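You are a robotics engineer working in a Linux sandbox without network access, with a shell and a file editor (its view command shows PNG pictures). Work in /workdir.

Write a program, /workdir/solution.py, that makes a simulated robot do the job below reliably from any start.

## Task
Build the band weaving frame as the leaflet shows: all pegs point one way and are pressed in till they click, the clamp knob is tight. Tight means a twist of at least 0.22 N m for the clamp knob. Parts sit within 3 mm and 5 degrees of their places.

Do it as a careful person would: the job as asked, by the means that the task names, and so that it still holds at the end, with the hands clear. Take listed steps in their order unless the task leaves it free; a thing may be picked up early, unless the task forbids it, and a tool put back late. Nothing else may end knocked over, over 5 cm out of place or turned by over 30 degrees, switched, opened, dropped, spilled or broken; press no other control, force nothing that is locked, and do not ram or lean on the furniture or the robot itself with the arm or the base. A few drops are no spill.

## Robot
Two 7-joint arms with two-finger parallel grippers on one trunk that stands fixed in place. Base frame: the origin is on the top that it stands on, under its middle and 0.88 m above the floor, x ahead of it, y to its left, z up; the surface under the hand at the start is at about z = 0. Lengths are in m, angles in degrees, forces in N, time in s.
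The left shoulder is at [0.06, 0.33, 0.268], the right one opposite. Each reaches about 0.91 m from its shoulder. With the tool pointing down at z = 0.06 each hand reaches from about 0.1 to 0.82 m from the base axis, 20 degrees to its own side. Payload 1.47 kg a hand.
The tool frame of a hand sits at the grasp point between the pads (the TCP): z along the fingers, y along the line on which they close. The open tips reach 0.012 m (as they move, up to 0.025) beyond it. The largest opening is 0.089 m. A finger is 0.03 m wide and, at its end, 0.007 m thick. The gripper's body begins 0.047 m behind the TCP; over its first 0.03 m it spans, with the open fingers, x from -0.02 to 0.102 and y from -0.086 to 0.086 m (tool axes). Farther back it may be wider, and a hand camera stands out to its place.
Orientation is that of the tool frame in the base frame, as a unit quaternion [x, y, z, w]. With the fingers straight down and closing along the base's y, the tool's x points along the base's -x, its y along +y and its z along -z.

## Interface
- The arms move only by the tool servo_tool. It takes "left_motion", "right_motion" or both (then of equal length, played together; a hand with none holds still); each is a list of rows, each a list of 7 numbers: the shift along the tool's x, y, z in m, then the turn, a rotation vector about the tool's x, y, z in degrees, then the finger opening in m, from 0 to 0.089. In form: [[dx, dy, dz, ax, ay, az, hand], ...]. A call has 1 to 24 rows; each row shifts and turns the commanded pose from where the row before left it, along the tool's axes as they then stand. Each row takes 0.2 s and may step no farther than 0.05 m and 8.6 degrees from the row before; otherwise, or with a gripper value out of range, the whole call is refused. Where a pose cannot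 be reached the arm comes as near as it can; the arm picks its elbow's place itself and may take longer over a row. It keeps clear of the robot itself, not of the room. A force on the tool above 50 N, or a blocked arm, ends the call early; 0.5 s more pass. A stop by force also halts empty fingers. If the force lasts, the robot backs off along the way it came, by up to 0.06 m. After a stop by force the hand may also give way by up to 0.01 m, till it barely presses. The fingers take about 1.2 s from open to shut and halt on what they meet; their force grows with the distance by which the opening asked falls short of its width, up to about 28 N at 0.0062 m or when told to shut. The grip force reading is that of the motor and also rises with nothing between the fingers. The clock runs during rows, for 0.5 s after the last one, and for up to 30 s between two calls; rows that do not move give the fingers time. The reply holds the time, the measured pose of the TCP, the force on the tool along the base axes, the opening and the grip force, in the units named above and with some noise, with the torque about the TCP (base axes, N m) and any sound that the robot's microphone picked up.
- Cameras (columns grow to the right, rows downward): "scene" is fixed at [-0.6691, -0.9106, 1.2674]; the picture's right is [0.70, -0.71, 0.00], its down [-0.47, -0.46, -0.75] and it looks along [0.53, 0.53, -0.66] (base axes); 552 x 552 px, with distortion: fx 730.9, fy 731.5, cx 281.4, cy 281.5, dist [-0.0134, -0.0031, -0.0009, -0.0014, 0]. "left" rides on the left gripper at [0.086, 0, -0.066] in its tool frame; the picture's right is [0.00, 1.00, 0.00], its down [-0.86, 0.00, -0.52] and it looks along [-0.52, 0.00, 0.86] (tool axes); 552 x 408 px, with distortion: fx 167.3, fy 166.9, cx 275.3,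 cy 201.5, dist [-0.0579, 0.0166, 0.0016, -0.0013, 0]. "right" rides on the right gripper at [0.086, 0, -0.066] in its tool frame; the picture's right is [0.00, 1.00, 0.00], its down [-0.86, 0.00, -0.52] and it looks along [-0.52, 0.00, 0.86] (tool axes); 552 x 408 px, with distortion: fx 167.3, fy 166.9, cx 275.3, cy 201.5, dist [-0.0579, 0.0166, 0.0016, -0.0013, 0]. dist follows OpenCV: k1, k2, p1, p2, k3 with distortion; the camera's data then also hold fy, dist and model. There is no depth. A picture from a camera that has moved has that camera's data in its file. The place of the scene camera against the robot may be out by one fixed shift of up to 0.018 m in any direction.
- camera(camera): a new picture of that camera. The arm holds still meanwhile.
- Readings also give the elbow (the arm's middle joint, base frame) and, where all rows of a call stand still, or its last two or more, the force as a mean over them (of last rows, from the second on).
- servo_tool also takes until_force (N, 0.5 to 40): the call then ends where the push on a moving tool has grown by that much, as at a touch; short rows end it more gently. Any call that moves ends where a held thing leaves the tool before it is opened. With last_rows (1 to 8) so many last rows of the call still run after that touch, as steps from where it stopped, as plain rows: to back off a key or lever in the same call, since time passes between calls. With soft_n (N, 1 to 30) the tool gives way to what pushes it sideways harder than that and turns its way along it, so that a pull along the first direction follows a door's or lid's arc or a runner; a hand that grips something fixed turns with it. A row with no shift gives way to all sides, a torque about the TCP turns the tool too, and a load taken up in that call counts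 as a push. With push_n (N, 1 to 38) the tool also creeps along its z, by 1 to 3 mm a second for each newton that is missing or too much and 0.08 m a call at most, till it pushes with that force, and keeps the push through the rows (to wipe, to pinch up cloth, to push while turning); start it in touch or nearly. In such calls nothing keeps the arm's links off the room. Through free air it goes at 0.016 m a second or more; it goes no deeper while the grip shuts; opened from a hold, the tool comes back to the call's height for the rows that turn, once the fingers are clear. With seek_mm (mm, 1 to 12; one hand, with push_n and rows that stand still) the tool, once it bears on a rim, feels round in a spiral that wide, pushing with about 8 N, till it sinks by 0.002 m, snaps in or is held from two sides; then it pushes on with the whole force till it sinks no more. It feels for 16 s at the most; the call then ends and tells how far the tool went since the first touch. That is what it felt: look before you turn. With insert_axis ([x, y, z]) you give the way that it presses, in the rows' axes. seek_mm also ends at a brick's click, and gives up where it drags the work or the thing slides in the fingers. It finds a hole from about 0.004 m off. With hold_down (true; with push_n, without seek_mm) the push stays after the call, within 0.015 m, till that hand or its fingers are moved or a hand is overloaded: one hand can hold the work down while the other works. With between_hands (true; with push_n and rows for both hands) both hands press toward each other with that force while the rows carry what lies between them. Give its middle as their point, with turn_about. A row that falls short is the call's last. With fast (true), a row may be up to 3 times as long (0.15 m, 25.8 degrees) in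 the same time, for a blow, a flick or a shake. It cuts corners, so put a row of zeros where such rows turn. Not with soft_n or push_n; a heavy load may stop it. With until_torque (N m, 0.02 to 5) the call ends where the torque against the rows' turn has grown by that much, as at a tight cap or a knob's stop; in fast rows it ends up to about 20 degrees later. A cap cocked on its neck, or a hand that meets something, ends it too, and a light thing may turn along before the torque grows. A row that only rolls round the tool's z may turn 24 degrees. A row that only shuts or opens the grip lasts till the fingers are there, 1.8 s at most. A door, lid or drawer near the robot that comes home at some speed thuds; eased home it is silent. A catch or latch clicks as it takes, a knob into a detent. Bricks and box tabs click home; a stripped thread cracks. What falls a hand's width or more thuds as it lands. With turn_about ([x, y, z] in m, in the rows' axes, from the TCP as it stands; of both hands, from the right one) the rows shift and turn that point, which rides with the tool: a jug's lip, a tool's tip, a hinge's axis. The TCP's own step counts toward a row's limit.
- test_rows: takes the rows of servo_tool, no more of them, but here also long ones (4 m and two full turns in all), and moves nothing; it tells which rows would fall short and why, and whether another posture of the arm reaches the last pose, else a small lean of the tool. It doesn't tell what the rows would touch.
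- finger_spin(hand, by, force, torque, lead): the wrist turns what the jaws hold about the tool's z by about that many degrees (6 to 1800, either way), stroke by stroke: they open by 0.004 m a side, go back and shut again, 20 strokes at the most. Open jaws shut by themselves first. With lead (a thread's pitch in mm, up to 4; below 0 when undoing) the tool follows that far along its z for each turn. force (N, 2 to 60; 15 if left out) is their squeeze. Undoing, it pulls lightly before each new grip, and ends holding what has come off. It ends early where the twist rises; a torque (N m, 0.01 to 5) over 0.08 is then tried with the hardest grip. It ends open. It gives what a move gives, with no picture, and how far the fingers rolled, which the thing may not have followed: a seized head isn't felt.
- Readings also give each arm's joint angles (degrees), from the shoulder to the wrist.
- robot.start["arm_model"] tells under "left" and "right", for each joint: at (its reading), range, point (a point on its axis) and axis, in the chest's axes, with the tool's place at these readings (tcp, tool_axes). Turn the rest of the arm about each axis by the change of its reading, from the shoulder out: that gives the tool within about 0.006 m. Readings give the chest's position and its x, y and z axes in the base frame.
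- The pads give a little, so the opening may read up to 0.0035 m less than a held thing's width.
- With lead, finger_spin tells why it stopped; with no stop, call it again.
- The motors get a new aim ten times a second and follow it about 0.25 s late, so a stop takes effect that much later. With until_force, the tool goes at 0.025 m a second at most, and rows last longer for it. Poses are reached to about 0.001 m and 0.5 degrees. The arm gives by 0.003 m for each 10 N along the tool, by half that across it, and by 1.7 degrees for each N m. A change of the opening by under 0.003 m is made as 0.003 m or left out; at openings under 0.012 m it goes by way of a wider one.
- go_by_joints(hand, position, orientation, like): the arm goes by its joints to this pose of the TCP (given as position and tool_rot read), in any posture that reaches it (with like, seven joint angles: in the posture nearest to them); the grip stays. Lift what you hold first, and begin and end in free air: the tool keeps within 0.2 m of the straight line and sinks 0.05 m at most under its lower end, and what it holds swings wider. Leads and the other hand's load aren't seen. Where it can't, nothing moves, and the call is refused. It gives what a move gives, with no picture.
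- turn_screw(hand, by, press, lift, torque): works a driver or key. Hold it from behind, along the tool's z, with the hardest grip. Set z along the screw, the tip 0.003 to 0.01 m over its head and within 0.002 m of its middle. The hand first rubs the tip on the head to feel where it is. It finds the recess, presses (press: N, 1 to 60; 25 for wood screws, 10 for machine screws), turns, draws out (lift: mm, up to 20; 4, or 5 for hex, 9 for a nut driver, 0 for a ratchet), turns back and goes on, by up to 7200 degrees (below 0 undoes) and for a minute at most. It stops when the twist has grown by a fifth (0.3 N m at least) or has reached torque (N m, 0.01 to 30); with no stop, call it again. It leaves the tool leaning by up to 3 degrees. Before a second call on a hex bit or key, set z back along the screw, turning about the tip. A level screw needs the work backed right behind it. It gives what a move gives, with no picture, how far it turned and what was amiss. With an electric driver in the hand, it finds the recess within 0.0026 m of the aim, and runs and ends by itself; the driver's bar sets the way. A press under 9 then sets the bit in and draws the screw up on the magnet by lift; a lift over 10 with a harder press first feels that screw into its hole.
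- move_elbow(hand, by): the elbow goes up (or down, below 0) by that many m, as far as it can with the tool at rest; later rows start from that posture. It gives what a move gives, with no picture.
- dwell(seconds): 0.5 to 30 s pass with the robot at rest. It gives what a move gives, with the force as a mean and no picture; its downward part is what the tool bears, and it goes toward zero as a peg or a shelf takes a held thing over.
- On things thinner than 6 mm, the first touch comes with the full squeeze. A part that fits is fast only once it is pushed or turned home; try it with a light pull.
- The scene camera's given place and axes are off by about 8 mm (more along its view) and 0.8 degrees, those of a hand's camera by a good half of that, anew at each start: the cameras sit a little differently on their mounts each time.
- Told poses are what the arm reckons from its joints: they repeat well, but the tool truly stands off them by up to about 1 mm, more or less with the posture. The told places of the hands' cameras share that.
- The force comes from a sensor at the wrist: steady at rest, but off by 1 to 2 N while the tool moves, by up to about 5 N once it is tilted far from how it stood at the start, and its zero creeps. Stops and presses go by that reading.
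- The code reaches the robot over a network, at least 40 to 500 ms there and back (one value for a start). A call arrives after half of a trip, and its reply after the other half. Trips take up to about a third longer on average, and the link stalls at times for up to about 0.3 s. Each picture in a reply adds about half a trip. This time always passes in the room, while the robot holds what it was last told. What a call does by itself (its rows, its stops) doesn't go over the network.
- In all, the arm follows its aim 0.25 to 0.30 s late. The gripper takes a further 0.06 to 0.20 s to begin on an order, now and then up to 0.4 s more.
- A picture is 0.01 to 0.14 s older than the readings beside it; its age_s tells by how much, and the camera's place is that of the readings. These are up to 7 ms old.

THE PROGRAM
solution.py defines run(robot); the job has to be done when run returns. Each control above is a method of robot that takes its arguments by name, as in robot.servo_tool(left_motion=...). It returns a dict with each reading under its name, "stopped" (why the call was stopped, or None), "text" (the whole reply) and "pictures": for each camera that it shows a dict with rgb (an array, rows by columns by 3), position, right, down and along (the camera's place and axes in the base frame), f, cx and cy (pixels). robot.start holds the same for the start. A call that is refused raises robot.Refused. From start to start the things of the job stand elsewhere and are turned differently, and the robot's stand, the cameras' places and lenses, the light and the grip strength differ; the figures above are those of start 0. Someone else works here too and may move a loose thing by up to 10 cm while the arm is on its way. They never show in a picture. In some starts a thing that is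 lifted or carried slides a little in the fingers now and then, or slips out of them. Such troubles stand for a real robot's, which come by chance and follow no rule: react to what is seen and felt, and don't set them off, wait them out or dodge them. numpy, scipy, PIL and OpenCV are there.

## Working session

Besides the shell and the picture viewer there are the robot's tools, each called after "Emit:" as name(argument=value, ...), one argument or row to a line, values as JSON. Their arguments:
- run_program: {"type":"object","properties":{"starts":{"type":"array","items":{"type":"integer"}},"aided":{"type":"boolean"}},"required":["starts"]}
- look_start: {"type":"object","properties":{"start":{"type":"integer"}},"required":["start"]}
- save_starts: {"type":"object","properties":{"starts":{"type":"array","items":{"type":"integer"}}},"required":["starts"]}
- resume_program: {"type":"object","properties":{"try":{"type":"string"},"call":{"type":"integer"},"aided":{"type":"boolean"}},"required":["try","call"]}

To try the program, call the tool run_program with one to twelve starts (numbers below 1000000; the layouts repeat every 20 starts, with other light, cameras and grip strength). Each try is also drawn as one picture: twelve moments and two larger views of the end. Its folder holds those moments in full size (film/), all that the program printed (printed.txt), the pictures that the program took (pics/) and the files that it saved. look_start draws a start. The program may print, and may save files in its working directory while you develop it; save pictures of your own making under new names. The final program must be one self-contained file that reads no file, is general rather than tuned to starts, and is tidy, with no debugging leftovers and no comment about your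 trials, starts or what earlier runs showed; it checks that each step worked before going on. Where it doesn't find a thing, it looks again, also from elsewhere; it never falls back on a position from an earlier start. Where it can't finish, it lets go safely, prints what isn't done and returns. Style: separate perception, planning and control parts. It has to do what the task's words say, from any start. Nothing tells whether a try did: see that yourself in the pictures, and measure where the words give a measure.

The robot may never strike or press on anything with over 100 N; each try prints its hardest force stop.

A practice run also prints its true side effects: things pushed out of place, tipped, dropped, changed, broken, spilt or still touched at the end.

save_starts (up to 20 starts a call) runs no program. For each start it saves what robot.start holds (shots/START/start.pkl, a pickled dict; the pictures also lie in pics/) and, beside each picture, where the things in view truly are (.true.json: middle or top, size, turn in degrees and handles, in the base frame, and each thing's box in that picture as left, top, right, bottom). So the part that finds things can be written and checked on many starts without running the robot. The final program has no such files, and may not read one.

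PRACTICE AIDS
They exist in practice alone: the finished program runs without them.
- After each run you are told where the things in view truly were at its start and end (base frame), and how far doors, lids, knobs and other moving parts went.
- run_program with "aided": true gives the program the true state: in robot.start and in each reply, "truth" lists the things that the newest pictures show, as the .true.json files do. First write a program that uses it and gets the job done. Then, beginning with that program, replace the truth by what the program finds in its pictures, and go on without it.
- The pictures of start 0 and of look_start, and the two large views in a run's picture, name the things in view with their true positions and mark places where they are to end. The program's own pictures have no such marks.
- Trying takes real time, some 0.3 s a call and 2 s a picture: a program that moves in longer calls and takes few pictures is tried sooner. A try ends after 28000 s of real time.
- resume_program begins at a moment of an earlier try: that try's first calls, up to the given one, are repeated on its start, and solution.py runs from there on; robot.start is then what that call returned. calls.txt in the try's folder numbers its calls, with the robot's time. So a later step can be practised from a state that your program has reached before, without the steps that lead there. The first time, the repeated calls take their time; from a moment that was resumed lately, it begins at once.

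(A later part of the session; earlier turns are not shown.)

```bash
cd /workdir && cat src/68_fitter.py src/70_job.py
```

```text
# ======================================================================================
# Control: taking parts up and putting them in
# ======================================================================================

# Where to feel for a hole that is not found at once, across the way in.
PROBES = [0.00055 * np.sqrt(max(k - 1, 0)) * np.array([np.cos(2.4 * k), np.sin(2.4 * k)]) for k in range(22)]
BESIDE_THE_HOLE, PEG_PROBES = np.array([0.007, 0]), 10
LIGHT_PRESS, HARDEST_PRESS = 2.5, 41.0
KNOB_TWIST = 0.34


class Clamp:
    """Two hands that close in on a post from both sides, each keeping to its line, so that the
    loose frame feels next to nothing of the force between them."""

    def __init__(self, control, presser, holder, way):
        self.control, self.presser, self.holder, self.way = control, presser, holder, way
        self.inward = {presser: way, holder: -way}
        control.servo({arm: [arm.row()] * 3 for arm in self.inward})
        self.free = {arm: arm.force for arm in self.inward}
        self.lines = {arm: arm.pose for arm in self.inward}
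        control.heard = ''

    @property
    def span(self):
        return (place_of(self.holder.pose) - place_of(self.presser.pose)) @ self.way

    @property
    def forces(self):
        return np.array([(self.free[arm] - arm.force) @ inward for arm, inward in self.inward.items()])

    @property
    def clicked(self):
        return 'snap' in self.control.heard or 'click' in self.control.heard

    def astray(self, arm):
        """How far a hand is off its line."""
        off = place_of(arm.pose) - place_of(self.lines[arm])
        return off - self.way * (off @ self.way)

    def step(self, advances):
        rows = {}
        for (arm, inward), advance in zip(self.inward.items(), advances):
            load = arm.force - self.free[arm]
            aside = np.clip(0.0001 * (load - self.way * (load @ self.way)) - 0.4 * self.astray(arm), -0.001, 0.001)
            twist = 0.3 * np.degrees(turn_between(arm.pose, self.lines[arm]))
            rows[arm] = [arm.row(arm.pose[:3, :3].T @ (inward * advance + aside), twist)] + [arm.row()] * 2
        if not self.control.servo(rows):
            raise Trouble(f'the hands were stopped at the post: {self.control.stopped}')

    def close(self, force, travel):
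        """Till both press with the force or there is a click; False if they come nearer by the
        travel, or get off their lines, before that."""
        least = self.span - travel
        for _ in range(70):
            forces = self.forces
            if self.clicked or forces.min() >= force or forces.max() >= force + 3:
                return True
            if self.span < least or any(np.linalg.norm(self.astray(arm)) > 0.004 for arm in self.inward):
                break
            lead = forces - forces[::-1]
            self.step(np.clip(0.0012 + 0.00007 * forces.min() - 0.0011 * lead, -0.001, 0.0025))
        return False

    def ease(self):
        for _ in range(10):
            if self.forces.max() > 1.5:
                self.step(-0.0005 * np.clip(self.forces, 0, 10))


class Fitter:
    """The hands' work on the parts."""

    def __init__(self, control, planner, scout):
        self.control, self.planner, self.scout, self.room = control, planner, scout, control.room

    def pick(self, course):
        """Takes a thing up, after a last look at it."""
        control, arm, thing, grip = self.control, course.limb, course.thing, course.grip
        control.approach(course)
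        control.move(arm, course.poses[1])
        if not self.scout.confirm(thing, [self.scout.look(arm)]):
            raise Trouble(f'the {thing.shape.name} is not where it was')
        goal = thing.pose @ course.twin @ grip.pose
        if gap_between(goal, course.poses[-1]) > 0.008 or angle_between(goal, course.poses[-1]) > 8:
            raise Trouble(f'the {thing.shape.name} has shifted')
        control.move(arm, shift(0, 0, 0.04) @ goal, 0.001)
        control.feel(arm, goal, 6)
        if gap_between(arm.pose, goal) > 0.004:
            raise Trouble(f'the hand meets something on its way to the {thing.shape.name}')
        control.fingers(arm, 0.0)
        if not -0.0036 < arm.width - grip.width < 0.002:
            width = arm.width
            control.fingers(arm, grip.opening)
            raise Trouble(f'the fingers shut to {width * 1000:.0f} mm, which is not the {thing.shape.name}')
        miss = (inverse(arm.pose) @ goal)[:3, 3] * (1, 0, 1)
        thing.put(arm.pose @ shift(miss) @ inverse(grip.pose), arm)
        control.move(arm, shift(0, 0, 0.02) @ arm.pose, step=0.005)
        control.move(arm, course.poses[0])

    def grip_on(self, thing):
        width = thing.carrier.width
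        return Grip(inverse(thing.offset), width, width + (0.026 if thing.shape is BASE else 0.016))

    def bring(self, things, seat):
        """Brings one of the things before the seat, by way of a stopover if need be; gives its course."""
        for _ in range(6):
            thing = next((thing for thing in things if isinstance(thing.carrier, Limb)), None)
            place = seat
            if thing is None:
                pick, place = self.planner.first_pick(things, seat)
                self.pick(pick)
                thing = pick.thing
            course = self.planner.onward(thing, self.grip_on(thing), self.planner.places_for(thing, place, seat))
            self.control.approach(course)
            if self.line_up(course):
                if course.seat is seat:
                    return course
                self.lay_down(course)
                things = [thing]
        raise Trouble(f'the {things[0].shape.name} does not get to its place')

    def line_up(self, course):
        """Sets a held part right before its seat; False if it has slid so far that the course is void."""
        arm, seat = course.limb, course.seat
        watcher = None if seat.anchor is None or seat.anchor.shape is TRAY else self.scout.watch(course)
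        for _ in range(3):
            self.scout.sight(course, watcher)
            planned, now = course.poses[-1], course.tool_at(seat.short)
            if gap_between(planned, now) > 0.008 or angle_between(planned, now) > 4:
                return False
            lead = course.tool_at(seat.entry + 0.012)
            near = gap_between(arm.pose, lead) < 0.012 and angle_between(arm.pose, lead) < 2
            self.control.move(arm, lead, 0.001)
            if near:
                break
        return True

    def slide_in(self, course, force=6.0):
        """Feels a held part into its seat."""
        control, arm, seat = self.control, course.limb, course.seat
        for probe in PROBES:
            aside = shift(probe @ seat.across)
            control.move(arm, aside @ course.tool_at(seat.entry + 0.004), 0.001)
            control.feel(arm, aside @ course.tool_at(seat.short - 0.002), force, 0.002)
            if course.out < seat.short + 0.003:
                return
        control.move(arm, course.tool_at(seat.entry + 0.018))
        raise Trouble(f'the {course.thing.shape.name} does not go into its place')

    def let_go(self, course, fixed):
        """Opens the fingers on a part in its seat; a fixed one rides on its anchor from then on."""
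        course.thing.put(course.seat.pose, course.seat.anchor if fixed else None)
        self.control.fingers(course.limb, course.grip.opening)
        self.control.withdraw(course.limb)

    def lay_down(self, course):
        self.slide_in(course)
        self.let_go(course, fixed=False)

    def empty_hand(self, arm):
        """Lays what a hand holds on a free place or, failing that, on what is right under it."""
        thing = self.room.held_by(arm)
        if thing is None:
            return
        grip = self.grip_on(thing)
        try:
            course = self.planner.onward(thing, grip, self.planner.free_places(thing))
            self.control.approach(course)
            self.lay_down(course)
        except Trouble:
            if thing.carrier is not arm:
                raise
            self.control.feel(arm, placed(arm.pose, place_of(arm.pose) * (1, 1, 0)), 5)
            thing.put(thing.pose)
            self.control.fingers(arm, grip.opening)
            self.control.withdraw(arm)

    def fit_part(self, thing, seat):
        course = self.bring([thing], seat)
        self.slide_in(course)
        self.let_go(course, fixed=True)
        return course.limb

    def fit_peg(self, pegs, seat):
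        """Starts a peg in its hole and presses it home; gives the peg, which rides on the post if it has clicked."""
        for _ in range(3):
            course = self.bring(pegs, seat)
            with self.clamping(course) as clamp:
                if self.start_peg(course, clamp):
                    clamp.lines[course.limb] = course.limb.pose
                    clamp.close(HARDEST_PRESS, TENON + 0.003)
                    clamp.ease()
                    course.thing.put(seat.pose, seat.anchor if clamp.clicked else None)
                    self.control.fingers(course.limb, course.grip.opening)
                    return course.thing
            self.room.shun(self.scout.side_view)
        raise Trouble(f'the {pegs[0].shape.name} does not find its hole')

    def start_peg(self, course, clamp):
        """Touches the post beside the hole, then feels for where the peg goes in farther than that."""
        rim = None
        for probe in (BESIDE_THE_HOLE, *PROBES[:PEG_PROBES]):
            clamp.lines[course.limb] = shift(probe @ course.seat.across) @ course.tool_at(TENON + 0.005)
            self.control.move(course.limb, clamp.lines[course.limb], 0.0012)
            met = clamp.close(LIGHT_PRESS, 0.016 if rim is None else clamp.span - rim + TENON)
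            if rim is not None and clamp.span < rim - 0.0028:
                return True
            if rim is None:
                rim = clamp.span
            clamp.step((-0.007, -0.002))
            if not met:
                break
        return False

    def push_peg_home(self, peg, seat):
        """Presses on the head of a peg that sticks in its hole; it rides on the post if it clicks."""
        head = peg.pose @ shift(0, -PEG_END, 0)
        head[:3, :3] = (seat.pose @ turn('z', 180))[:3, :3]
        ways = [replace(way, seat=seat) for arm in self.control.arms.values()
                for way in self.planner.pushes(arm, head, [peg], self.planner.rests[self.room.other(arm)])]
        ways = [way for way in sorted(ways, key=lambda way: way.cost)[:12] if self.planner.backing_cost(way) < np.inf]
        with self.clamping(self.set_against(ways, alone=True)) as clamp:
            clamp.close(HARDEST_PRESS, TENON + 0.014)
            clamp.ease()
            if clamp.clicked:
                peg.put(seat.pose, seat.anchor)
        return peg

    @contextmanager
    def clamping(self, course):
        """Has the other hand bear the post against a course's hand; afterwards both back off."""
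        control = self.control
        backing = self.set_against(self.planner.backings(course))
        try:
            yield Clamp(control, course.limb, backing.limb, -course.seat.outward)
        finally:
            control.back_off(backing)
            control.back_off(course)
            with suppress(NoWay):
                control.park(backing.limb)
            control.withdraw(course.limb)

    def set_against(self, courses, alone=False):
        """Brings shut finger tips to the end of one of the courses, all but touching; gives that course."""
        course = self.control.approach_any(courses, alone)
        if course is None:
            raise Trouble('there is no room for a hand at the post')
        self.control.move(course.limb, course.poses[1])
        self.control.feel(course.limb, course.poses[-1], 4, 0.003)
        return course

    def tighten(self, knob):
        """Turns the knob down stroke by stroke till it twice withstands the twist."""
        control = self.control
        course, sweep = self.planner.strokes(knob)
        arm, was = course.limb, knob.pose
        control.approach(course)
        control.move(arm, course.poses[1])
        self.scout.refit(knob, [self.scout.look(arm)])
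        first = knob.pose @ inverse(was) @ course.poses[2]
        control.feel(arm, first, 6)
        if gap_between(arm.pose, first) > 0.003:
            raise Trouble('the hand meets something on its way to the knob')
        withstood = 0
        for _ in range(4000 // sweep + 4):
            control.move(arm, first, 0.001)
            control.fingers(arm, 0.0)
            if abs(arm.width - course.grip.width) > 0.004:
                control.fingers(arm, course.width)
                raise Trouble('the knob is not between the fingers')
            roll = 4 if withstood else 12
            rows = [arm.row((0, 0, PITCH * roll / 360), (0, 0, roll))] * (sweep // roll)
            ran = control.servo({arm: rows}, until_torque=KNOB_TWIST)
            turned = (np.degrees(turn_between(first, arm.pose)[2]) + 30) % 360 - 30
            control.fingers(arm, course.width)
            withstood = 0 if ran else withstood + 1
            if withstood >= 2 and turned < 20:
                control.withdraw(arm)
                return arm
            count = int(abs(turned) / 20) + 1
            control.servo({arm: [arm.row(twist=(0, 0, -turned / count))] * count})
        raise Trouble('the knob does not get tight')


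# ======================================================================================
# The job
# ======================================================================================

TRIES = 6


class Job:
    """The leaflet's steps in their order, each checked and, if need be, done again."""

    def __init__(self, robot):
        self.control = Control(robot)
        self.room = self.control.room
        self.planner = Planner(self.room)
        self.scout = Scout(self.control, self.planner)
        self.fitter = Fitter(self.control, self.planner, self.scout)
        self.surveyed = False
        self.steps = [('setting the base before the robot', self.set_base)]
        self.steps += [(f'the {name}', partial(self.mount, POSTS[name], seat, MORTISE_DEPTH))
                       for name, seat in POST_SEAT.items()]
        self.steps += [(f'peg {hole + 1} of the {name}', partial(self.peg, name, hole))
                       for name in POSTS for hole in range(len(HOLES[name]))]
        self.steps += [
            ('the tension block', partial(self.mount, BLOCK, BLOCK_SEAT, STUD_TOP - RAIL_TOP)),
            ('the washer', partial(self.mount, WASHER, WASHER_SEAT, STUD_TOP - WASHER_SEAT[2, 3], 0.0095)),
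            ('the clamp knob', partial(self.mount, KNOB, shift(0, 0, THREAD) @ KNOB_SEAT,
                                       STUD_TOP - THREAD - KNOB_SEAT[2, 3])),
            ('tightening the knob', self.tighten)]

    @property
    def base(self):
        return self.room.of_shape(BASE)[0]

    def set_base(self):
        base, fitter, planner = self.base, self.fitter, self.planner
        place = (planner.work_places(base) or planner.free_places(base))[0] if base.carrier else planner.work_place(base)
        if place is not None:
            course = fitter.bring([base], place)
            fitter.lay_down(course)
            self.scout.refit(base, [self.scout.look(course.limb)])

    def check(self, thing, arm):
        if not self.scout.in_place(thing, [arm] if arm else []):
            thing.put(thing.pose)
            raise Trouble(f'the {thing.shape.name} is not seen in its place')

    def mount(self, shape, offset, entry, short=0.0):
        """Sets a part that only has to be slid home on the base."""
        thing, = self.room.of_shape(shape)
        seat, arm = Seat(offset, self.base, entry, short), None
        if not isinstance(thing.carrier, Limb) and gap_between(thing.pose, seat.pose) < 0.004:
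            thing.put(seat.pose, self.base)
        else:
            arm = self.fitter.fit_part(thing, seat)
        self.check(thing, arm)

    def peg(self, name, hole):
        post, = self.room.of_shape(POSTS[name])
        seat = Seat(peg_seat(HOLES[name][hole]), post, TENON, 0.003, (0, -1, 0))
        shape = DARK_PEG if (name, hole) == ('short post', 1) else WARP_PEG
        pegs = [peg for peg in self.room.of_shape(shape) if not isinstance(peg.carrier, Thing)]
        started = [peg for peg in pegs if peg.carrier is None and gap_between(peg.pose, seat.pose) < TENON]
        if any(peg.carrier is post and gap_between(peg.pose, seat.pose) < 0.004 for peg in self.room.of_shape(shape)):
            return
        peg = self.fitter.push_peg_home(started[0], seat) if started else self.fitter.fit_peg(pegs, seat)
        if peg.carrier is not post:
            if not started:
                raise Trouble('the peg has not clicked')
            peg.put(seat.pose, post)
            self.check(peg, None)
            print(f'Peg {hole + 1} of the {name} is seen pressed home, but no click was heard.')

    def tighten(self):
        knob, = self.room.of_shape(KNOB)
        knob.put(self.base.pose @ shift(0, 0, THREAD) @ KNOB_SEAT, self.base)
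        arm = self.fitter.tighten(knob)
        knob.offset = KNOB_SEAT
        self.check(knob, arm)

    def attempt(self, name, step):
        """Does a step; after trouble it takes stock of the bench and begins the step again."""
        for _ in range(TRIES):
            try:
                if not self.surveyed:
                    for arm in self.control.arms.values():
                        self.control.withdraw(arm)
                    self.scout.survey()
                    self.surveyed = True
                step()
                return True
            except Trouble as trouble:
                print(f'{name}: {trouble}')
                self.surveyed = False
                self.room.shun(self.control.course)
        return False

    def clear_hands(self):
        """Lays down whatever is still held, and takes both arms out of the way."""
        for action, arm in product((self.fitter.empty_hand, self.control.park), self.control.arms.values()):
            try:
                action(arm)
            except Trouble as trouble:
                print(f'clearing the {arm.hand} hand: {trouble}')

    def run(self):
        while self.steps and self.attempt(*self.steps[0]):
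            self.steps.pop(0)
        self.clear_hands()
        print('Not done: ' + ', '.join(name for name, _ in self.steps) + '.' if self.steps else 'The frame is built.')


def run(robot):
    Job(robot).run()
```

```bash
cd /workdir && cat tmp/dev.py dev.sh build.sh; cat tmp/t7.py tmp/t23.py tmp/lg.sh tmp/crop.py tmp/ed.py; ls runs | tail -30; df -h /workdir; nproc; free -m
```

```text
# ---------------- development wrapper ----------------
import pickle as _pk, time as _tm, traceback as _tb, os as _os
np.set_printoptions(precision=1, suppress=True, linewidth=200)
RESUME = None
_S = dict(n=0, t=0.0, truth=[], depth=0, pic=0)
_SH = {s.name: s for s in STOCK}
_NAMES = {'base': 'weaving frame base', 'short post': 'short frame post', 'tall post': 'tall frame post', 'warp peg': 'warp peg', 'dark peg': 'dark heddle peg',
          'tension block': 'tension block', 'washer': 'brass washer', 'clamp knob': 'clamp knob', 'tray': 'weaving frame board'}
def _log(*a):
    with open('log.txt', 'a') as f: print(f"{_S['n']:4d} {_S['t']:6.0f} " + '  ' * _S['depth'] + ' '.join(map(str, a)), file=f)
def _err(th):
    c = [t for t in _S['truth'] if t['name'] == _NAMES.get(th.shape.name) and 'centre' in t]
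    if not c: return f'{th.shape.name}@{(th.middle*1e3).round().astype(int)}'
    t = min(c, key=lambda t: np.linalg.norm(t['centre'] - th.middle))
    return f"{th.shape.name} err{(th.middle - t['centre']) * 1e3} yaw {yaw_of(th.pose):.1f}/{t.get('yaw')} tilt {t.get('tilt')}"
class _Rec:
    """Counts, logs and records every call."""
    def __init__(self, robot):
        self.robot, self.start, self.Refused = robot, robot.start, robot.Refused
        self.save('start', {}, robot.start)
    def save(self, name, kw, r):
        if not RECORD: return
        if isinstance(r, dict):
            r = dict(r); r['pictures'] = {k: dict(p, rgb=cv2.imencode('.png', np.ascontiguousarray(p['rgb']))[1]) for k, p in (r.get('pictures') or {}).items()}
        with open('rec.pkl', 'ab') as f: _pk.dump((_S['n'], name, kw, r), f)
    def __getattr__(self, n):
        def f(**kk):
            _S['n'] += 1
            try: r = getattr(self.robot, n)(**kk)
            except self.Refused as e: _log('REFUSED', n, str(e)[:260]); self.save(n, kk, str(e)); raise
            self.save(n, kk, r); _S['t'] = r.get('time_s', _S['t'])
            if r.get('truth'): _moved(r['truth']); _S['truth'] = r['truth']
            if r.get('stopped') and 'as much as was asked' not in r['stopped']: _log('STOP', n, r['stopped'][:150])
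            h = [l for l in r.get('text', '').split('\n') if l.startswith('heard')]
            if h: _log(h)
            return r
        return f
RECORD = True
def _moved(truth):
    job = _S.get('job'); known = _S.setdefault('known', {})
    held = [t for t in job.room.things if isinstance(t.carrier, Limb)] if job else []
    for name in {t['name'] for t in truth if 'centre' in t and 'yaw' in t}:
        now = [t for t in truth if t['name'] == name and 'yaw' in t]; old = known.setdefault(name, [])
        for t in now:
            c = np.array(t['centre'])
            if any(_NAMES.get(h.shape.name) == name and (name != 'warp peg' or np.linalg.norm(h.middle - c) < .03 or c[2] > .26) for h in held):
                old[:] = [o for o in old if np.linalg.norm(o[0] - c) > .025 and name == 'warp peg'] + [(c, t['yaw'], t.get('tilt'))]; continue
            k = min(range(len(old)), key=lambda k: np.linalg.norm(old[k][0] - c), default=None)
            if k is None or (name == 'warp peg' or name not in _NAMES.values()) and np.linalg.norm(old[k][0] - c) > .03: old.append((c, t['yaw'], t.get('tilt'))); continue
            if np.linalg.norm(old[k][0] - c) > .0021 or abs(wrap(old[k][1] - t['yaw'])) > 1.5 and name not in ('clamp knob', 'brass washer'):
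                _log('MOVED', name, ((c - old[k][0]) * 1e3).round(), 'to', (c * 1e3).round(), 'yaw', old[k][1], t['yaw'], 'tilt', t.get('tilt')); old[k] = (c, t['yaw'], t.get('tilt'))
def _wrap(cls, name, before=None, after=None):
    f = getattr(cls, name)
    def g(self, *a, **k):
        if before: _log(name, before(self, *a, **k))
        _S['depth'] += bool(before); t0 = _tm.process_time()
        try: r = f(self, *a, **k)
        finally: _S['depth'] -= bool(before)
        if after:
            try: _log(name, '->', after(self, r, *a, **k), f'[{_tm.process_time() - t0:.1f}s]')
            except Exception as e: _log('DEVERR', name, repr(e))
        return r
    setattr(cls, name, g)
def _d(c): return f'{c.limb.hand} c{c.cost:.2f} at{(c.poses[-1][:3,3]*1e3).round().astype(int)} z{c.poses[-1][:3,2].round(2).tolist()} q{c.joints[-1].round().astype(int)}'
def _gi(c): return GRIPS[c.thing.shape].index(c.grip) if c.grip in GRIPS[c.thing.shape] else -1
_look = Scout.look
def _l(self, arm):
    pic = self.control.picture(arm)
    v = View(pic, self.mounts[arm], arm, self.room.limbs); v.rgb = pic['rgb']; v.n = _S['n']; _S['view'] = v; _S['views'] = _S.get('views', [])[-3:] + [v]
    return v
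Scout.look = _l
def _draw(tag, room, v=None):
    v = v or _S['view']; things = room.things; sc = 1.5
    im = cv2.resize(v.rgb[:, :, ::-1].copy(), None, fx=sc, fy=sc, interpolation=cv2.INTER_CUBIC)
    for th in things:
        loc, px, n, ok = v.find_edges(th, things, 1.5); uv = v.project(apply(th.pose, loc))
        for u, o in zip(uv, ok): cv2.circle(im, tuple(np.round(((u + .5) * sc - .5) * 8).astype(int)), 8, (255, 0, 0) if o else (0, 0, 255), -1, cv2.LINE_AA, 3)
    cv2.imwrite(f'o{v.n:04d}_{tag}.jpg', im)
def _ev(th, room):
    e = evidence(th, [_S['view']], room.things); return f'ev{e.found}/{e.sought},{e.colour:.2f}'
_wrap(Scout, 'survey', lambda s: '', lambda s, r: '\n' + '\n'.join(' ' * 16 + _err(t) for t in s.room.things))
_wrap(Scout, 'take_stock', None, lambda s, r, *a, **k: f'missing {[x.name for x in r]} views {len(a[1])}')
def _sight(s, r, c, w):
    vs = _S['views'][-2 if w else -1:]
    for v in vs: _draw('sight', s.room, v)
    _log('   views', [(f'{e.found}/{e.sought}') for e in (evidence(c.thing, [v], s.room.things) for v in vs)], 'side mount', (inverse(s.mounts[w].offset) @ vs[-1].mount.offset)[:3, 3] * 1e3 if w else ''); d = c.thing.offset @ c.grip.pose
    return f'{_err(c.thing)} {_ev(c.thing, s.room)} slid{(c.thing.middle - apply(c.limb.pose @ inverse(c.grip.pose), c.thing.shape.middle)) * 1e3} {np.degrees(turn_between(np.eye(4), d))}' + (f' | {_err(c.seat.anchor)} {_ev(c.seat.anchor, s.room)}' if c.seat.anchor else '')
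_wrap(Scout, 'sight', None, _sight)
def _conf(s, r, th, views):
    if len(views) == 1 and s.calibrated and _S['job'].surveyed: _draw('pick', s.room); _log('confirm', r, _err(th), _ev(th, s.room))
_cf = Scout.confirm
def _confirm(self, *a):
    r = _cf(self, *a); _conf(self, r, *a); return r
Scout.confirm = _confirm
def _inp(s, r, th, arm=()): _draw('check', s.room); return f'{r} {_err(th)} {_ev(th, s.room)}'
_wrap(Scout, 'in_place', None, _inp)
_wrap(Planner, 'first_pick', None, lambda s, r, t, seat: f'g{_gi(r[0])} {_d(r[0])} ' + ('' if r[1] is seat else f'via {r[1].pose[:2,3]*1e3}'))
_wrap(Planner, 'side_views', None, lambda s, r, *a: f'{len(r)} {_d(r[0]) if r else None}')
_wrap(Planner, 'onward', None, lambda s, r, *a: _d(r))
_wrap(Planner, 'strokes', None, lambda s, r, *a: f'{r[1]} {_d(r[0])}')
_wrap(Fitter, 'set_against', lambda s, cs, **k: f'{len(cs)} {_d(cs[0]) if cs else None}')
_wrap(Fitter, 'start_peg', None, lambda s, r, c, cl: f'{r} {_err(c.thing)}')
_wrap(Fitter, 'slide_in', lambda s, c, *a: '', lambda s, r, c, *a: f'out {c.out*1e3:.1f} F{c.limb.force}')
_wrap(Control, 'feel', None, lambda s, r, arm, goal, *a: f'{arm.hand} left{(goal[:3,3]-arm.pose[:3,3])*1e3} F{arm.force}')
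_wrap(Clamp, 'close', None, lambda s, r, f, t: f'{f} {r} click {s.clicked} span {s.span*1e3:.1f} F{s.forces} astray{s.astray(s.presser)*1e3}')
_wrap(Clamp, 'step', None, lambda s, r, a: f'span {s.span*1e3:.1f} F{s.forces} astray{s.astray(s.presser)*1e3}{s.astray(s.holder)*1e3} tilt {angle_between(s.presser.pose, s.lines[s.presser]):.1f} lat{s.presser.force-s.free[s.presser]}')
_sv = Control.servo
def _servo(self, m, **o):
    r = _sv(self, m, **o)
    if 'until_torque' in o:
        a = next(iter(m)); _log('turn', r, f'{a.pose[:3,3]*1e3} F{a.force} M{a.torque.round(2).tolist()} q{a.joints.round().astype(int)}')
    return r
Control.servo = _servo
VERBOSE = False
def _dump(job):
    room = job.room; al = room.things + room.lost
    ref = lambda c: None if c is None else c.hand if isinstance(c, Limb) else al.index(c)
    _pk.dump(dict(n=_S['n'], start={k: v for k, v in job.start.items() if k in ('arm_model', 'chest axes', 'chest position')}, things=[(t.shape.name, t.offset, ref(t.carrier)) for t in al], nlost=len(room.lost),
                  mounts={a.hand: m.offset for a, m in job.scout.mounts.items()}, heights=room.clutter.heights, near=room.clutter.near, step=job.steps[0][0],
                  opening={h: a.opening for h, a in job.control.arms.items()}, surveyed=job.surveyed, calibrated=job.scout.calibrated), open(f"s{_S['n']:04d}.pkl", 'wb'))
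_att = Job.attempt
def _attempt(self, name, step):
    def st():
        _log('=== STEP', name); _dump(self)
        try: step()
        except Trouble as e: _log('TROUBLE', e); raise
    return _att(self, name, st)
Job.attempt = _attempt
def run(robot):
    t0 = _tm.time()
    if RESUME:
        d = _pk.load(open(RESUME, 'rb')); robot.start.update(d['start']); _S['n'] = d['n']
    job = Job(_Rec(robot)); job.start = robot.start; _S['job'] = job
    if RESUME:
        al = [Thing(_SH[n], o) for n, o, c in d['things']]
        for t, (n, o, c) in zip(al, d['things']): t.carrier = None if c is None else job.control.arms[c] if isinstance(c, str) else al[c]
        k = len(al) - d['nlost']; job.room.things, job.room.lost = al[:k], al[k:]
        for a, m in job.scout.mounts.items(): m.offset = d['mounts'][a.hand]; a.opening = d['opening'][a.hand]
        job.room.clutter.heights, job.room.clutter.near = d['heights'], d['near']
        job.steps = job.steps[[n for n, _ in job.steps].index(d['step']) if 'step' in d else 5 - d['steps']:]; job.surveyed = d['surveyed']; job.scout.calibrated = d['calibrated']
    if STOP_AFTER: job.steps = job.steps[:STOP_AFTER]
    try: job.run()
    except Exception: _log(_tb.format_exc()); print(_tb.format_exc()[-300:])
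    print(f"calls {_S['n']} real {_tm.time() - t0:.0f}s cpu {_tm.process_time():.0f}s")
STOP_AFTER = 0
#!/bin/bash
# usage: dev.sh [python lines appended]
cd /workdir; cat src/[0-9]*.py > sol.py; cat sol.py tmp/dev.py > solution.py; for l in "$@"; do echo "$l" >> solution.py; done; python3 -c "import solution" && python3 -m pyflakes sol.py 2>/dev/null
#!/bin/bash
cd /workdir; cat src/[0-9]*.py > sol.py; cp sol.py solution.py
import rep,numpy as np,sys,time,pickle,glob,cv2
M=rep.module()
def state(d,sn,upto):
    rec=rep.load(d); S=pickle.load(open(f'/workdir/runs/{d}/s{sn:04d}.pkl','rb'))
    last=[r for n,name,kw,r in rec if n<=upto and isinstance(r,dict) and name!='camera'][-1]
    class Rb: start=dict(last,**S['start']); Refused=ValueError
    job=M.Job(Rb); al=[M.Thing(M._SH[n],o) for n,o,c in S['things']]
    for t,(n,o,c) in zip(al,S['things']): t.carrier=None if c is None else job.control.arms[c] if isinstance(c,str) else al[c]
    k=len(al)-S['nlost']; job.room.things,job.room.lost=al[:k],al[k:]
    for a,m in job.scout.mounts.items(): m.offset=S['mounts'][a.hand]
    job.room.clutter.heights,job.room.clutter.near=S['heights'],S['near']; job.scout.calibrated=job.surveyed=True
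    M._log=print; M._S['job']=job; M._S['truth']=last.get('truth',[])
    return job,rec
if __name__=='__main__':
    job,rec=state('027_start4',98,109); arm=job.control.arms['left']
    for n,name,kw,r in rec:
        if 104<=n<=110 or 160<=n<=170:
            if name=='go_by_joints':
                q=np.array([kw['like']]); print(n,kw['hand'],q[0].round(),np.round(kw['position'],3),'got',r if isinstance(r,str) else np.round(r[kw['hand']+'_joint angles']),round(job.room.arm_gap(arm,q,.052)[0]*1e3))
    job,rec=state('027_start4',210,176); arm=job.control.arms['left']; print(arm.joints,job.room.held_by(arm))
    for seed in range(4):
        t0=time.time()
        try: print(np.round(M.plan_path(job.room,arm,np.array([29,17,1,115,31,94,29.]),np.random.default_rng(seed))).tolist())
        except M.Trouble as e: print(e)
        print(time.time()-t0)
from t7 import *
def view(job,rec,n):
    last=[r for k,name,kw,r in rec if k<=n and isinstance(r,dict) and name!='camera'][-1]
    for a in job.control.arms.values(): a.read(last)
    k,name,kw,r=[x for x in rec if x[0]==n][0]; arm=job.control.arms[kw['camera']]; pic=r['pictures'][kw['camera']]
    v=M.View(pic,job.scout.mounts[arm],arm,job.room.limbs); v.rgb=pic['rgb']; v.n=n; M._S['truth']=r.get('truth') or last.get('truth'); return v
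if __name__=='__main__':
    job,rec=state('030_start1',121,151); v=view(job,rec,151); base=job.base; post=job.room.of_shape(M.POSTS['short post'])[0]; post.put(base.pose@M.POST_SEAT['short post'],base)
    print(M._err(base),M.evidence(base,[v],job.room.things))
    try: job.scout.refit(base,[v],[M.play_of(post,M.ON_ITS_SEAT)])
    except M.Trouble as e: print(e)
    print(M._err(base),M.evidence(base,[v],job.room.things),M._err(post),M.evidence(post,[v],job.room.things)); M._draw('t',job.room,v)
#!/bin/bash
# lg.sh run from to : log lines without survey details
awk -v a=${2:-0} -v b=${3:-99999} '$1 ~ /^[0-9]+$/ && $1>=a && $1<=b' /workdir/runs/$1/log.txt | grep -v -E 'take_stock|survey ->' | cut -c1-${W:-200}
"""crop.py OUT name:run:n ... : crops about the true place of a thing, raw picture + overlay"""
from t7 import *
import os
tiles=[]; cache={}
for a in sys.argv[2:]:
    name,d,n=a.split(':'); n=int(n)
    if d not in cache: cache={d:rep.load(d)}
    rec=cache[d]; r=[x for x in rec if x[0]==n][0]; pic=r[3]['pictures'][r[2]['camera']]
    tr=r[3].get('truth') or [x[3]['truth'] for x in rec if x[0]<=n and isinstance(x[3],dict) and x[3].get('truth')][-1]
    T=[t for t in tr if name in t['name'] and 'centre' in t]
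    if not T: T=[t for x in rec if n-3<=x[0]<=n+3 and isinstance(x[3],dict) for t in x[3].get('truth') or [] if name in t['name'] and 'centre' in t]
    p=np.array(T[0]['centre'])-pic['position']; l=np.array([pic['right'],pic['down'],pic['along']])@p
    u=cv2.projectPoints(l[None],np.zeros(3),np.zeros(3),np.array([[pic['f'],0,pic['cx']],[0,pic['fy'],pic['cy']],[0,0,1]]),np.array(pic['dist'],float))[0][0,0].round().astype(int); h=int(np.clip(6.5/np.linalg.norm(l),25,70))
    def cut(im,s): im=cv2.copyMakeBorder(im,300,300,300,300,0); return cv2.resize(im[int((u[1]-h)*s)+300:int((u[1]+h)*s)+300,int((u[0]-h)*s)+300:int((u[0]+h)*s)+300],(300,300),interpolation=cv2.INTER_CUBIC)
    raw=cut((255*(pic['rgb'][:,:,::-1]/255.)**.7).astype(np.uint8),1); f=glob.glob(f'/workdir/runs/{d}/o{n:04d}_*.jpg')
    cv2.putText(raw,f'{d[4:]} {n}',(3,15),0,.5,(0,0,255)); tiles.append(np.vstack([raw,cut(cv2.imread(f[0]),1.5) if f else raw*0]))
while len(tiles)%6 and len(tiles)>6: tiles.append(tiles[0]*0)
cv2.imwrite(sys.argv[1],np.vstack([np.hstack(tiles[k:k+6]) for k in range(0,len(tiles),6)]))
def sub(p, *pairs):
    p='/workdir/'+p; s=open(p).read()
    for a,b in pairs:
        assert a in s, (p,a)
        s=s.replace(a,b)
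    open(p,'w').write(s)
def between(p,a,b,new):
    p='/workdir/'+p; s=open(p).read(); i=s.index(a); j=s.index(b,i) if b else len(s); open(p,'w').write(s[:i]+new+s[j:])
025_start14
025_start18
025_start4
026_start0
026_start1
026_start17
026_start4
027_start1
027_start17
027_start4
028_start1
029_start1
029_start17
029_start4
029_start9
030_start0
030_start1
030_start12
030_start17
030_start4
030_start9
031_start17
032_start17
033_start22
033_start23
033_start25
033_start26
033_start27
033_start28
033_start30
Filesystem      Size  Used Avail Use% Mounted on
/dev/vda        252G  3.4G   78G   5% /
2
               total        used        free      shared  buff/cache   available
Mem:            3987         373        3168          13         679        3614
Swap:              0           0           0
```

```bash
cd /workdir; cat tmp/rep.py tmp/t25.py tmp/t26.py tmp/t30.py tmp/t14.py
```

```text
"""Offline replay of a recorded run: rep.load(dir) -> records; rep.views(dir); rep.replay(dir, upto)"""
import sys,os,pickle,types,cv2,numpy as np
sys.path.insert(0,'/workdir/tmp')
def module():
    src=''.join(open('/workdir/src/'+f).read() for f in sorted(os.listdir('/workdir/src')) if f[0].isdigit())+open('/workdir/tmp/dev.py').read()
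    open('/workdir/tmp/devsol.py','w').write(src)
    import devsol; devsol.RECORD=False; return devsol
def load(d):
    out=[]
    with open(f'/workdir/runs/{d}/rec.pkl','rb') as f:
        while True:
            try: n,name,kw,r=pickle.load(f)
            except EOFError: break
            if isinstance(r,dict):
                for p in r['pictures'].values(): p['rgb']=cv2.imdecode(p['rgb'],1)
            out.append((n,name,kw,r))
    return out
class End(BaseException): pass
class Fake:
    class Refused(Exception): pass
    def __init__(s,rec,upto): s.rec=rec; s.start=rec[0][3]; s.k=0; s.upto=upto
    def __getattr__(s,name):
        def f(**kw):
            s.k+=1
            if s.k>=len(s.rec) or s.rec[s.k][0]>s.upto: raise End('end')
            n,nm,k0,r=s.rec[s.k]
            if nm!=name or k0.get('camera')!=kw.get('camera') or k0.get('hand')!=kw.get('hand'): raise End(f'diverged at {n}: {name} vs {nm}')
            if isinstance(r,str): raise s.Refused(r)
            return r
        return f
def replay(M,d,upto=10**9,resume=None):
    os.makedirs('/workdir/tmp/rep',exist_ok=True); os.chdir('/workdir/tmp/rep'); os.system('rm -f *')
    M._S.update(n=0,depth=0); M.RESUME=resume
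    try: M.run(Fake(load(d),upto))
    except End as e: print(e)
    return M._S['job']
def views(M,d,mounts=None):
    rec=load(d); st=rec[0][3]
    if 'arm_model' not in st: st=dict(pickle.load(open(f"/workdir/shots/{int(d.split('start')[1])%20}/start.pkl",'rb')),**st)
    arms={h:M.Arm(st,h) for h in M.HANDS}; mounts=mounts or {h:M.Mount(np.eye(4)) for h in M.HANDS}; V=[]
    for n,name,kw,r in rec[1:]:
        if name=='camera':
            h=kw['camera']; v=M.View(r['pictures'][h],mounts[h],arms[h],arms); v.n=n; v.hand=h; v.rgb=r['pictures'][h]['rgb']; v.truth=r.get('truth'); v.tool=arms[h].pose; V.append(v)
        elif isinstance(r,dict):
            for a in arms.values(): a.read(r)
    return V,mounts,arms
"""benchmark of the in-hand fit for pegs: cases from logs"""
from t23 import *
import re,os
def cases(d):
    L=open(f'/workdir/runs/{d}/log.txt').read().split('\n'); sns=sorted(int(f[-8:-4]) for f in glob.glob(f'/workdir/runs/{d}/s0*.pkl')+glob.glob(f'/workdir/runs/{d}/s1*.pkl'))
    for l in L:
        m=re.match(r'\s*(\d+)\s+\d+\s+sight -> (warp|dark) peg.*\| (short|tall) post',l)
        if m: n=int(m[1]); yield max(s for s in sns if s<n),n,m[2]
out=[]
for d in sys.argv[1:]:
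    for sn,n,kind in cases(d):
        job,rec=state(d,sn,n); names=[(x[1]) for x in rec if n-1<=x[0]<=n]
        if names!=['camera','camera']: continue
        v0=view(job,rec,n-1); v1=view(job,rec,n); hand=[x for x in rec if x[0]==n-1][0][2]['camera']; arm=job.control.arms[hand]
        T=min([t for t in M._S['truth'] if t['name'] in('warp peg','dark heddle peg') and 'centre' in t],key=lambda t:np.linalg.norm(t['centre']-arm.pose[:3,3]))
        shape=M.WARP_PEG if kind=='warp' else M.DARK_PEG
        peg=job.room.held_by(arm) or [p for p in job.room.of_shape(shape) if p.carrier is None][0]
        ax=np.cross(arm.pose[:3,1],M.UP); ax/=np.linalg.norm(ax); ax*=np.sign(ax@job.base.pose[:3,1])
        P=M.flat(*T['centre'],M.heading_of(ax)-90)@M.turn('x',T['tilt']-90); peg.put(P,arm)
        for v in (v0,v1): del v.rays
        out.append((d,n,job.room.things,peg,[v0,v1],T))
        print(d,n,hand,T['centre'],T['tilt'],flush=True)
        del rec
for c in out:
    for v in c[4]: v.colours={k:v.colours[k].astype(np.float16) for k in ('red wood','pale wood','dark wood')}; v.light=None
    for t in c[2]: t.shape=t.shape if isinstance(t.shape,str) else t.shape.name
pickle.dump(out,open('sights.pkl','wb'))
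from t7 import *
import copy
C=pickle.load(open('sights.pkl','rb'))
def prep(c):
    d,n,things,peg,views,T=c
    for t in things:
        if isinstance(t.shape,str): t.shape=M._SH[t.shape]
    if 'fixed' not in T: T['fixed']=1; peg.put(peg.pose@M.turn('x',2*(T['tilt']-90)),peg.carrier)
    for v in views:
        v.light=np.log(v.rgb.astype(np.float32)+25); v.colours={k:x.astype(np.float32) for k,x in v.colours.items()}
def unprep(c):
    for v in c[4]: v.light=None; v.colours={k:x.astype(np.float16) for k,x in v.colours.items()}
class S: pass
def run_case(c,variant,pert):
    d,n,things,peg,views,T=c
    saved=[(t,t.offset.copy()) for t in things]; m1=views[1].mount
    truth=peg.pose; base=[t for t in things if t.shape is M.BASE][0]
    peg.offset=M.shift(pert[0],0,pert[1])@M.turn('y',pert[2])@peg.offset
    sc=M.Scout.__new__(M.Scout); sc.room=S(); sc.room.things=things; sc.room.of_shape=lambda s:[t for t in things if t.shape is s]
    it=iter(views); sc.look=lambda arm: next(it)
    course=S(); course.thing=peg; course.limb=None; course.seat=S(); course.seat.anchor=base
    variant(sc,course,1)
    tip=(M.apply(peg.pose,(0,.047,0))-M.apply(truth,(0,.047,0)))*1e3
    tilt=np.degrees(np.arcsin(peg.pose[2,1])-np.arcsin(truth[2,1]))
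    e=[M.evidence(peg,[v],things) for v in views]
    for t,o in saved: t.offset=o
    views[1].mount=m1
    return tip[2],tilt,tip@base.pose[:3,1],tip@base.pose[:3,0],e[1].found/max(1,e[1].sought)
def bench(variant,reps=4,show=True):
    rng=np.random.default_rng(1); R=[]; t0=time.process_time()
    for c in C:
        prep(c); r=np.array([run_case(c,variant,rng.uniform(-1,1,3)*(.004,.003,6) if k else (0,0,0)) for k in range(reps)]); unprep(c); R.append(r)
        if show and (abs(r[:,1]).max()>2.5 or abs(r[:,0]).max()>2.5): print(c[0],c[1],c[5]['tilt'],'tipz',r[:,0].round(1),'tilt',r[:,1].round(1),'along',r[:,2].round(1),r[:,4].round(2).tolist())
    R=np.array(R); print(len(C),'tipz mean/sd',R[...,0].mean().round(2),R[...,0].std().round(2),'tilt',R[...,1].mean().round(2),R[...,1].std().round(2),'bad',((abs(R[...,1])>3)|(abs(R[...,0]-R[...,0].mean())>2.2)).mean().round(3),'cpu',round((time.process_time()-t0)/R[...,0].size,2))
    return R
def raw(name):
    f=getattr(M.Scout,name)
    return [c.cell_contents for c in f.__closure__ if getattr(c.cell_contents,'__name__','')==name][0]
if __name__=='__main__': bench(raw('sight'))
from t7 import *
def pair(job):
    L,R=job.control.arms.values(); a,b=L.balls(),R.balls(); D=np.linalg.norm(a[:,None,:3]-b[:,:3],axis=2)-a[:,None,3]-b[:,3]; i,j=np.unravel_index(D.argmin(),D.shape); n=len(M.LINK_BALLS)
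    nm=lambda k: f'link{int(M.LINK_BALLS[k,0])}#{k}' if k<n else f'housing{M.HOUSING_BALLS[k-n][:3].round(3).tolist()}' if k<n+len(M.HOUSING_BALLS) else 'finger'
    return round(D.min()*1e3,1),nm(i),nm(j)
if __name__=='__main__':
  for d in ['033_start26','033_start22','033_start23','033_start25','033_start27','033_start28','033_start30','030_start4','030_start12']:
    sn=int(sorted(glob.glob(f'/workdir/runs/{d}/s0*.pkl'))[0][-8:-4]); job,rec=state(d,sn,sn); out=[]
    for n,name,kw,r in rec[1:]:
        if name=='servo_tool' and isinstance(r,dict):
            for a in job.control.arms.values(): a.read(r)
            p=pair(job); out.append((p[0],n,p[1:],'blocked' in str(r['stopped'])))
    out.sort(); print(d,out[0],[o for o in out if o[3]])
    for n,name,kw,r in rec:
        if isinstance(r,str) and d[4:] in('start25','start27') and (n<1087 or 1400<n<1407):
            prev=[x[3] for x in rec if x[0]<n and isinstance(x[3],dict) and x[1]!='camera'][-1]; h=kw['hand']; q0=np.array(prev[h+'_joint angles']); q1=np.array(kw['like']); ch=job.control.arms[h].chain
            print('   ',n,h,q0.round(),q1.round(),np.round(kw['position'],3).tolist(),'agil',ch.agility(np.linspace(q0,q1,8)).min().round(3),'w',prev[h+'_width'],r[:50])
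"""offline plan of the whole job from the first state of a run"""
from t7 import *
def plan_all(job):
    P=job.planner; room=job.room; by=room.of_shape
    def bring(ths,seat):
        th=ths[0]
        for k in range(3):
            try: pick,place=P.first_pick(ths,seat)
            except M.Trouble as e: print('  TROUBLE',e); break
            th=pick.thing; th.put(th.pose,pick.limb); pl=P.onward(th,pick.grip,[place])
            if place is seat:
                if seat.needs_backing: b=P.backings(pl); print('      back',len(b),M._d(b[0]))
                P.side_views(pl); break
            th.put(place.pose); ths=[th]
        th.put(seat.pose,seat.anchor)
    base=job.base; w=P.work_place(base); print('base',base.pose[:2,3]*1e3,M.yaw_of(base.pose),'->',w and (w.pose[:2,3]*1e3,M.yaw_of(w.pose),w.cost))
    if w: base.put(w.pose)
    for n,s in M.POSTS.items(): print(n); bring(by(s),M.Seat(M.POST_SEAT[n],base,.032))
    for n,s in M.POSTS.items():
        for k,h in enumerate(M.HOLES[n]):
            print(n,k); bring([t for t in by(M.DARK_PEG if (n,k)==('short post',1) else M.WARP_PEG) if t.carrier is None],M.Seat(M.peg_seat(h),by(s)[0],.014,.003,(0,-1,0)))
    print('block'); bring(by(M.BLOCK),M.Seat(M.BLOCK_SEAT,base,.0445))
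    print('washer'); bring(by(M.WASHER),M.Seat(M.WASHER_SEAT,base,.0205,.0095))
    print('knob'); bring(by(M.KNOB),M.Seat(M.shift(0,0,.0065)@M.KNOB_SEAT,base,.011))
    P.strokes(by(M.KNOB)[0])
if __name__=='__main__':
  for d in sys.argv[1:]:
    sn=int(sorted(glob.glob(f'/workdir/runs/{d}/s0*.pkl'))[0][-8:-4])
    job,rec=state(d,sn,sn); room=job.room; del rec; print('=====',d)
    if d=='027_start17':
        V,mounts,arms=rep.views(M,d)
        for a,m in job.scout.mounts.items(): mounts[a.hand].offset=m.offset
        room.of_shape(M.LEAFLET)[0].put(M.LEAFLET.lying(M.LEAFLET.rests[0],.511,.045,-90)); room.clutter.carve([v for v in V if v.n<=sn],room.things); del V
    plan_all(job)
```

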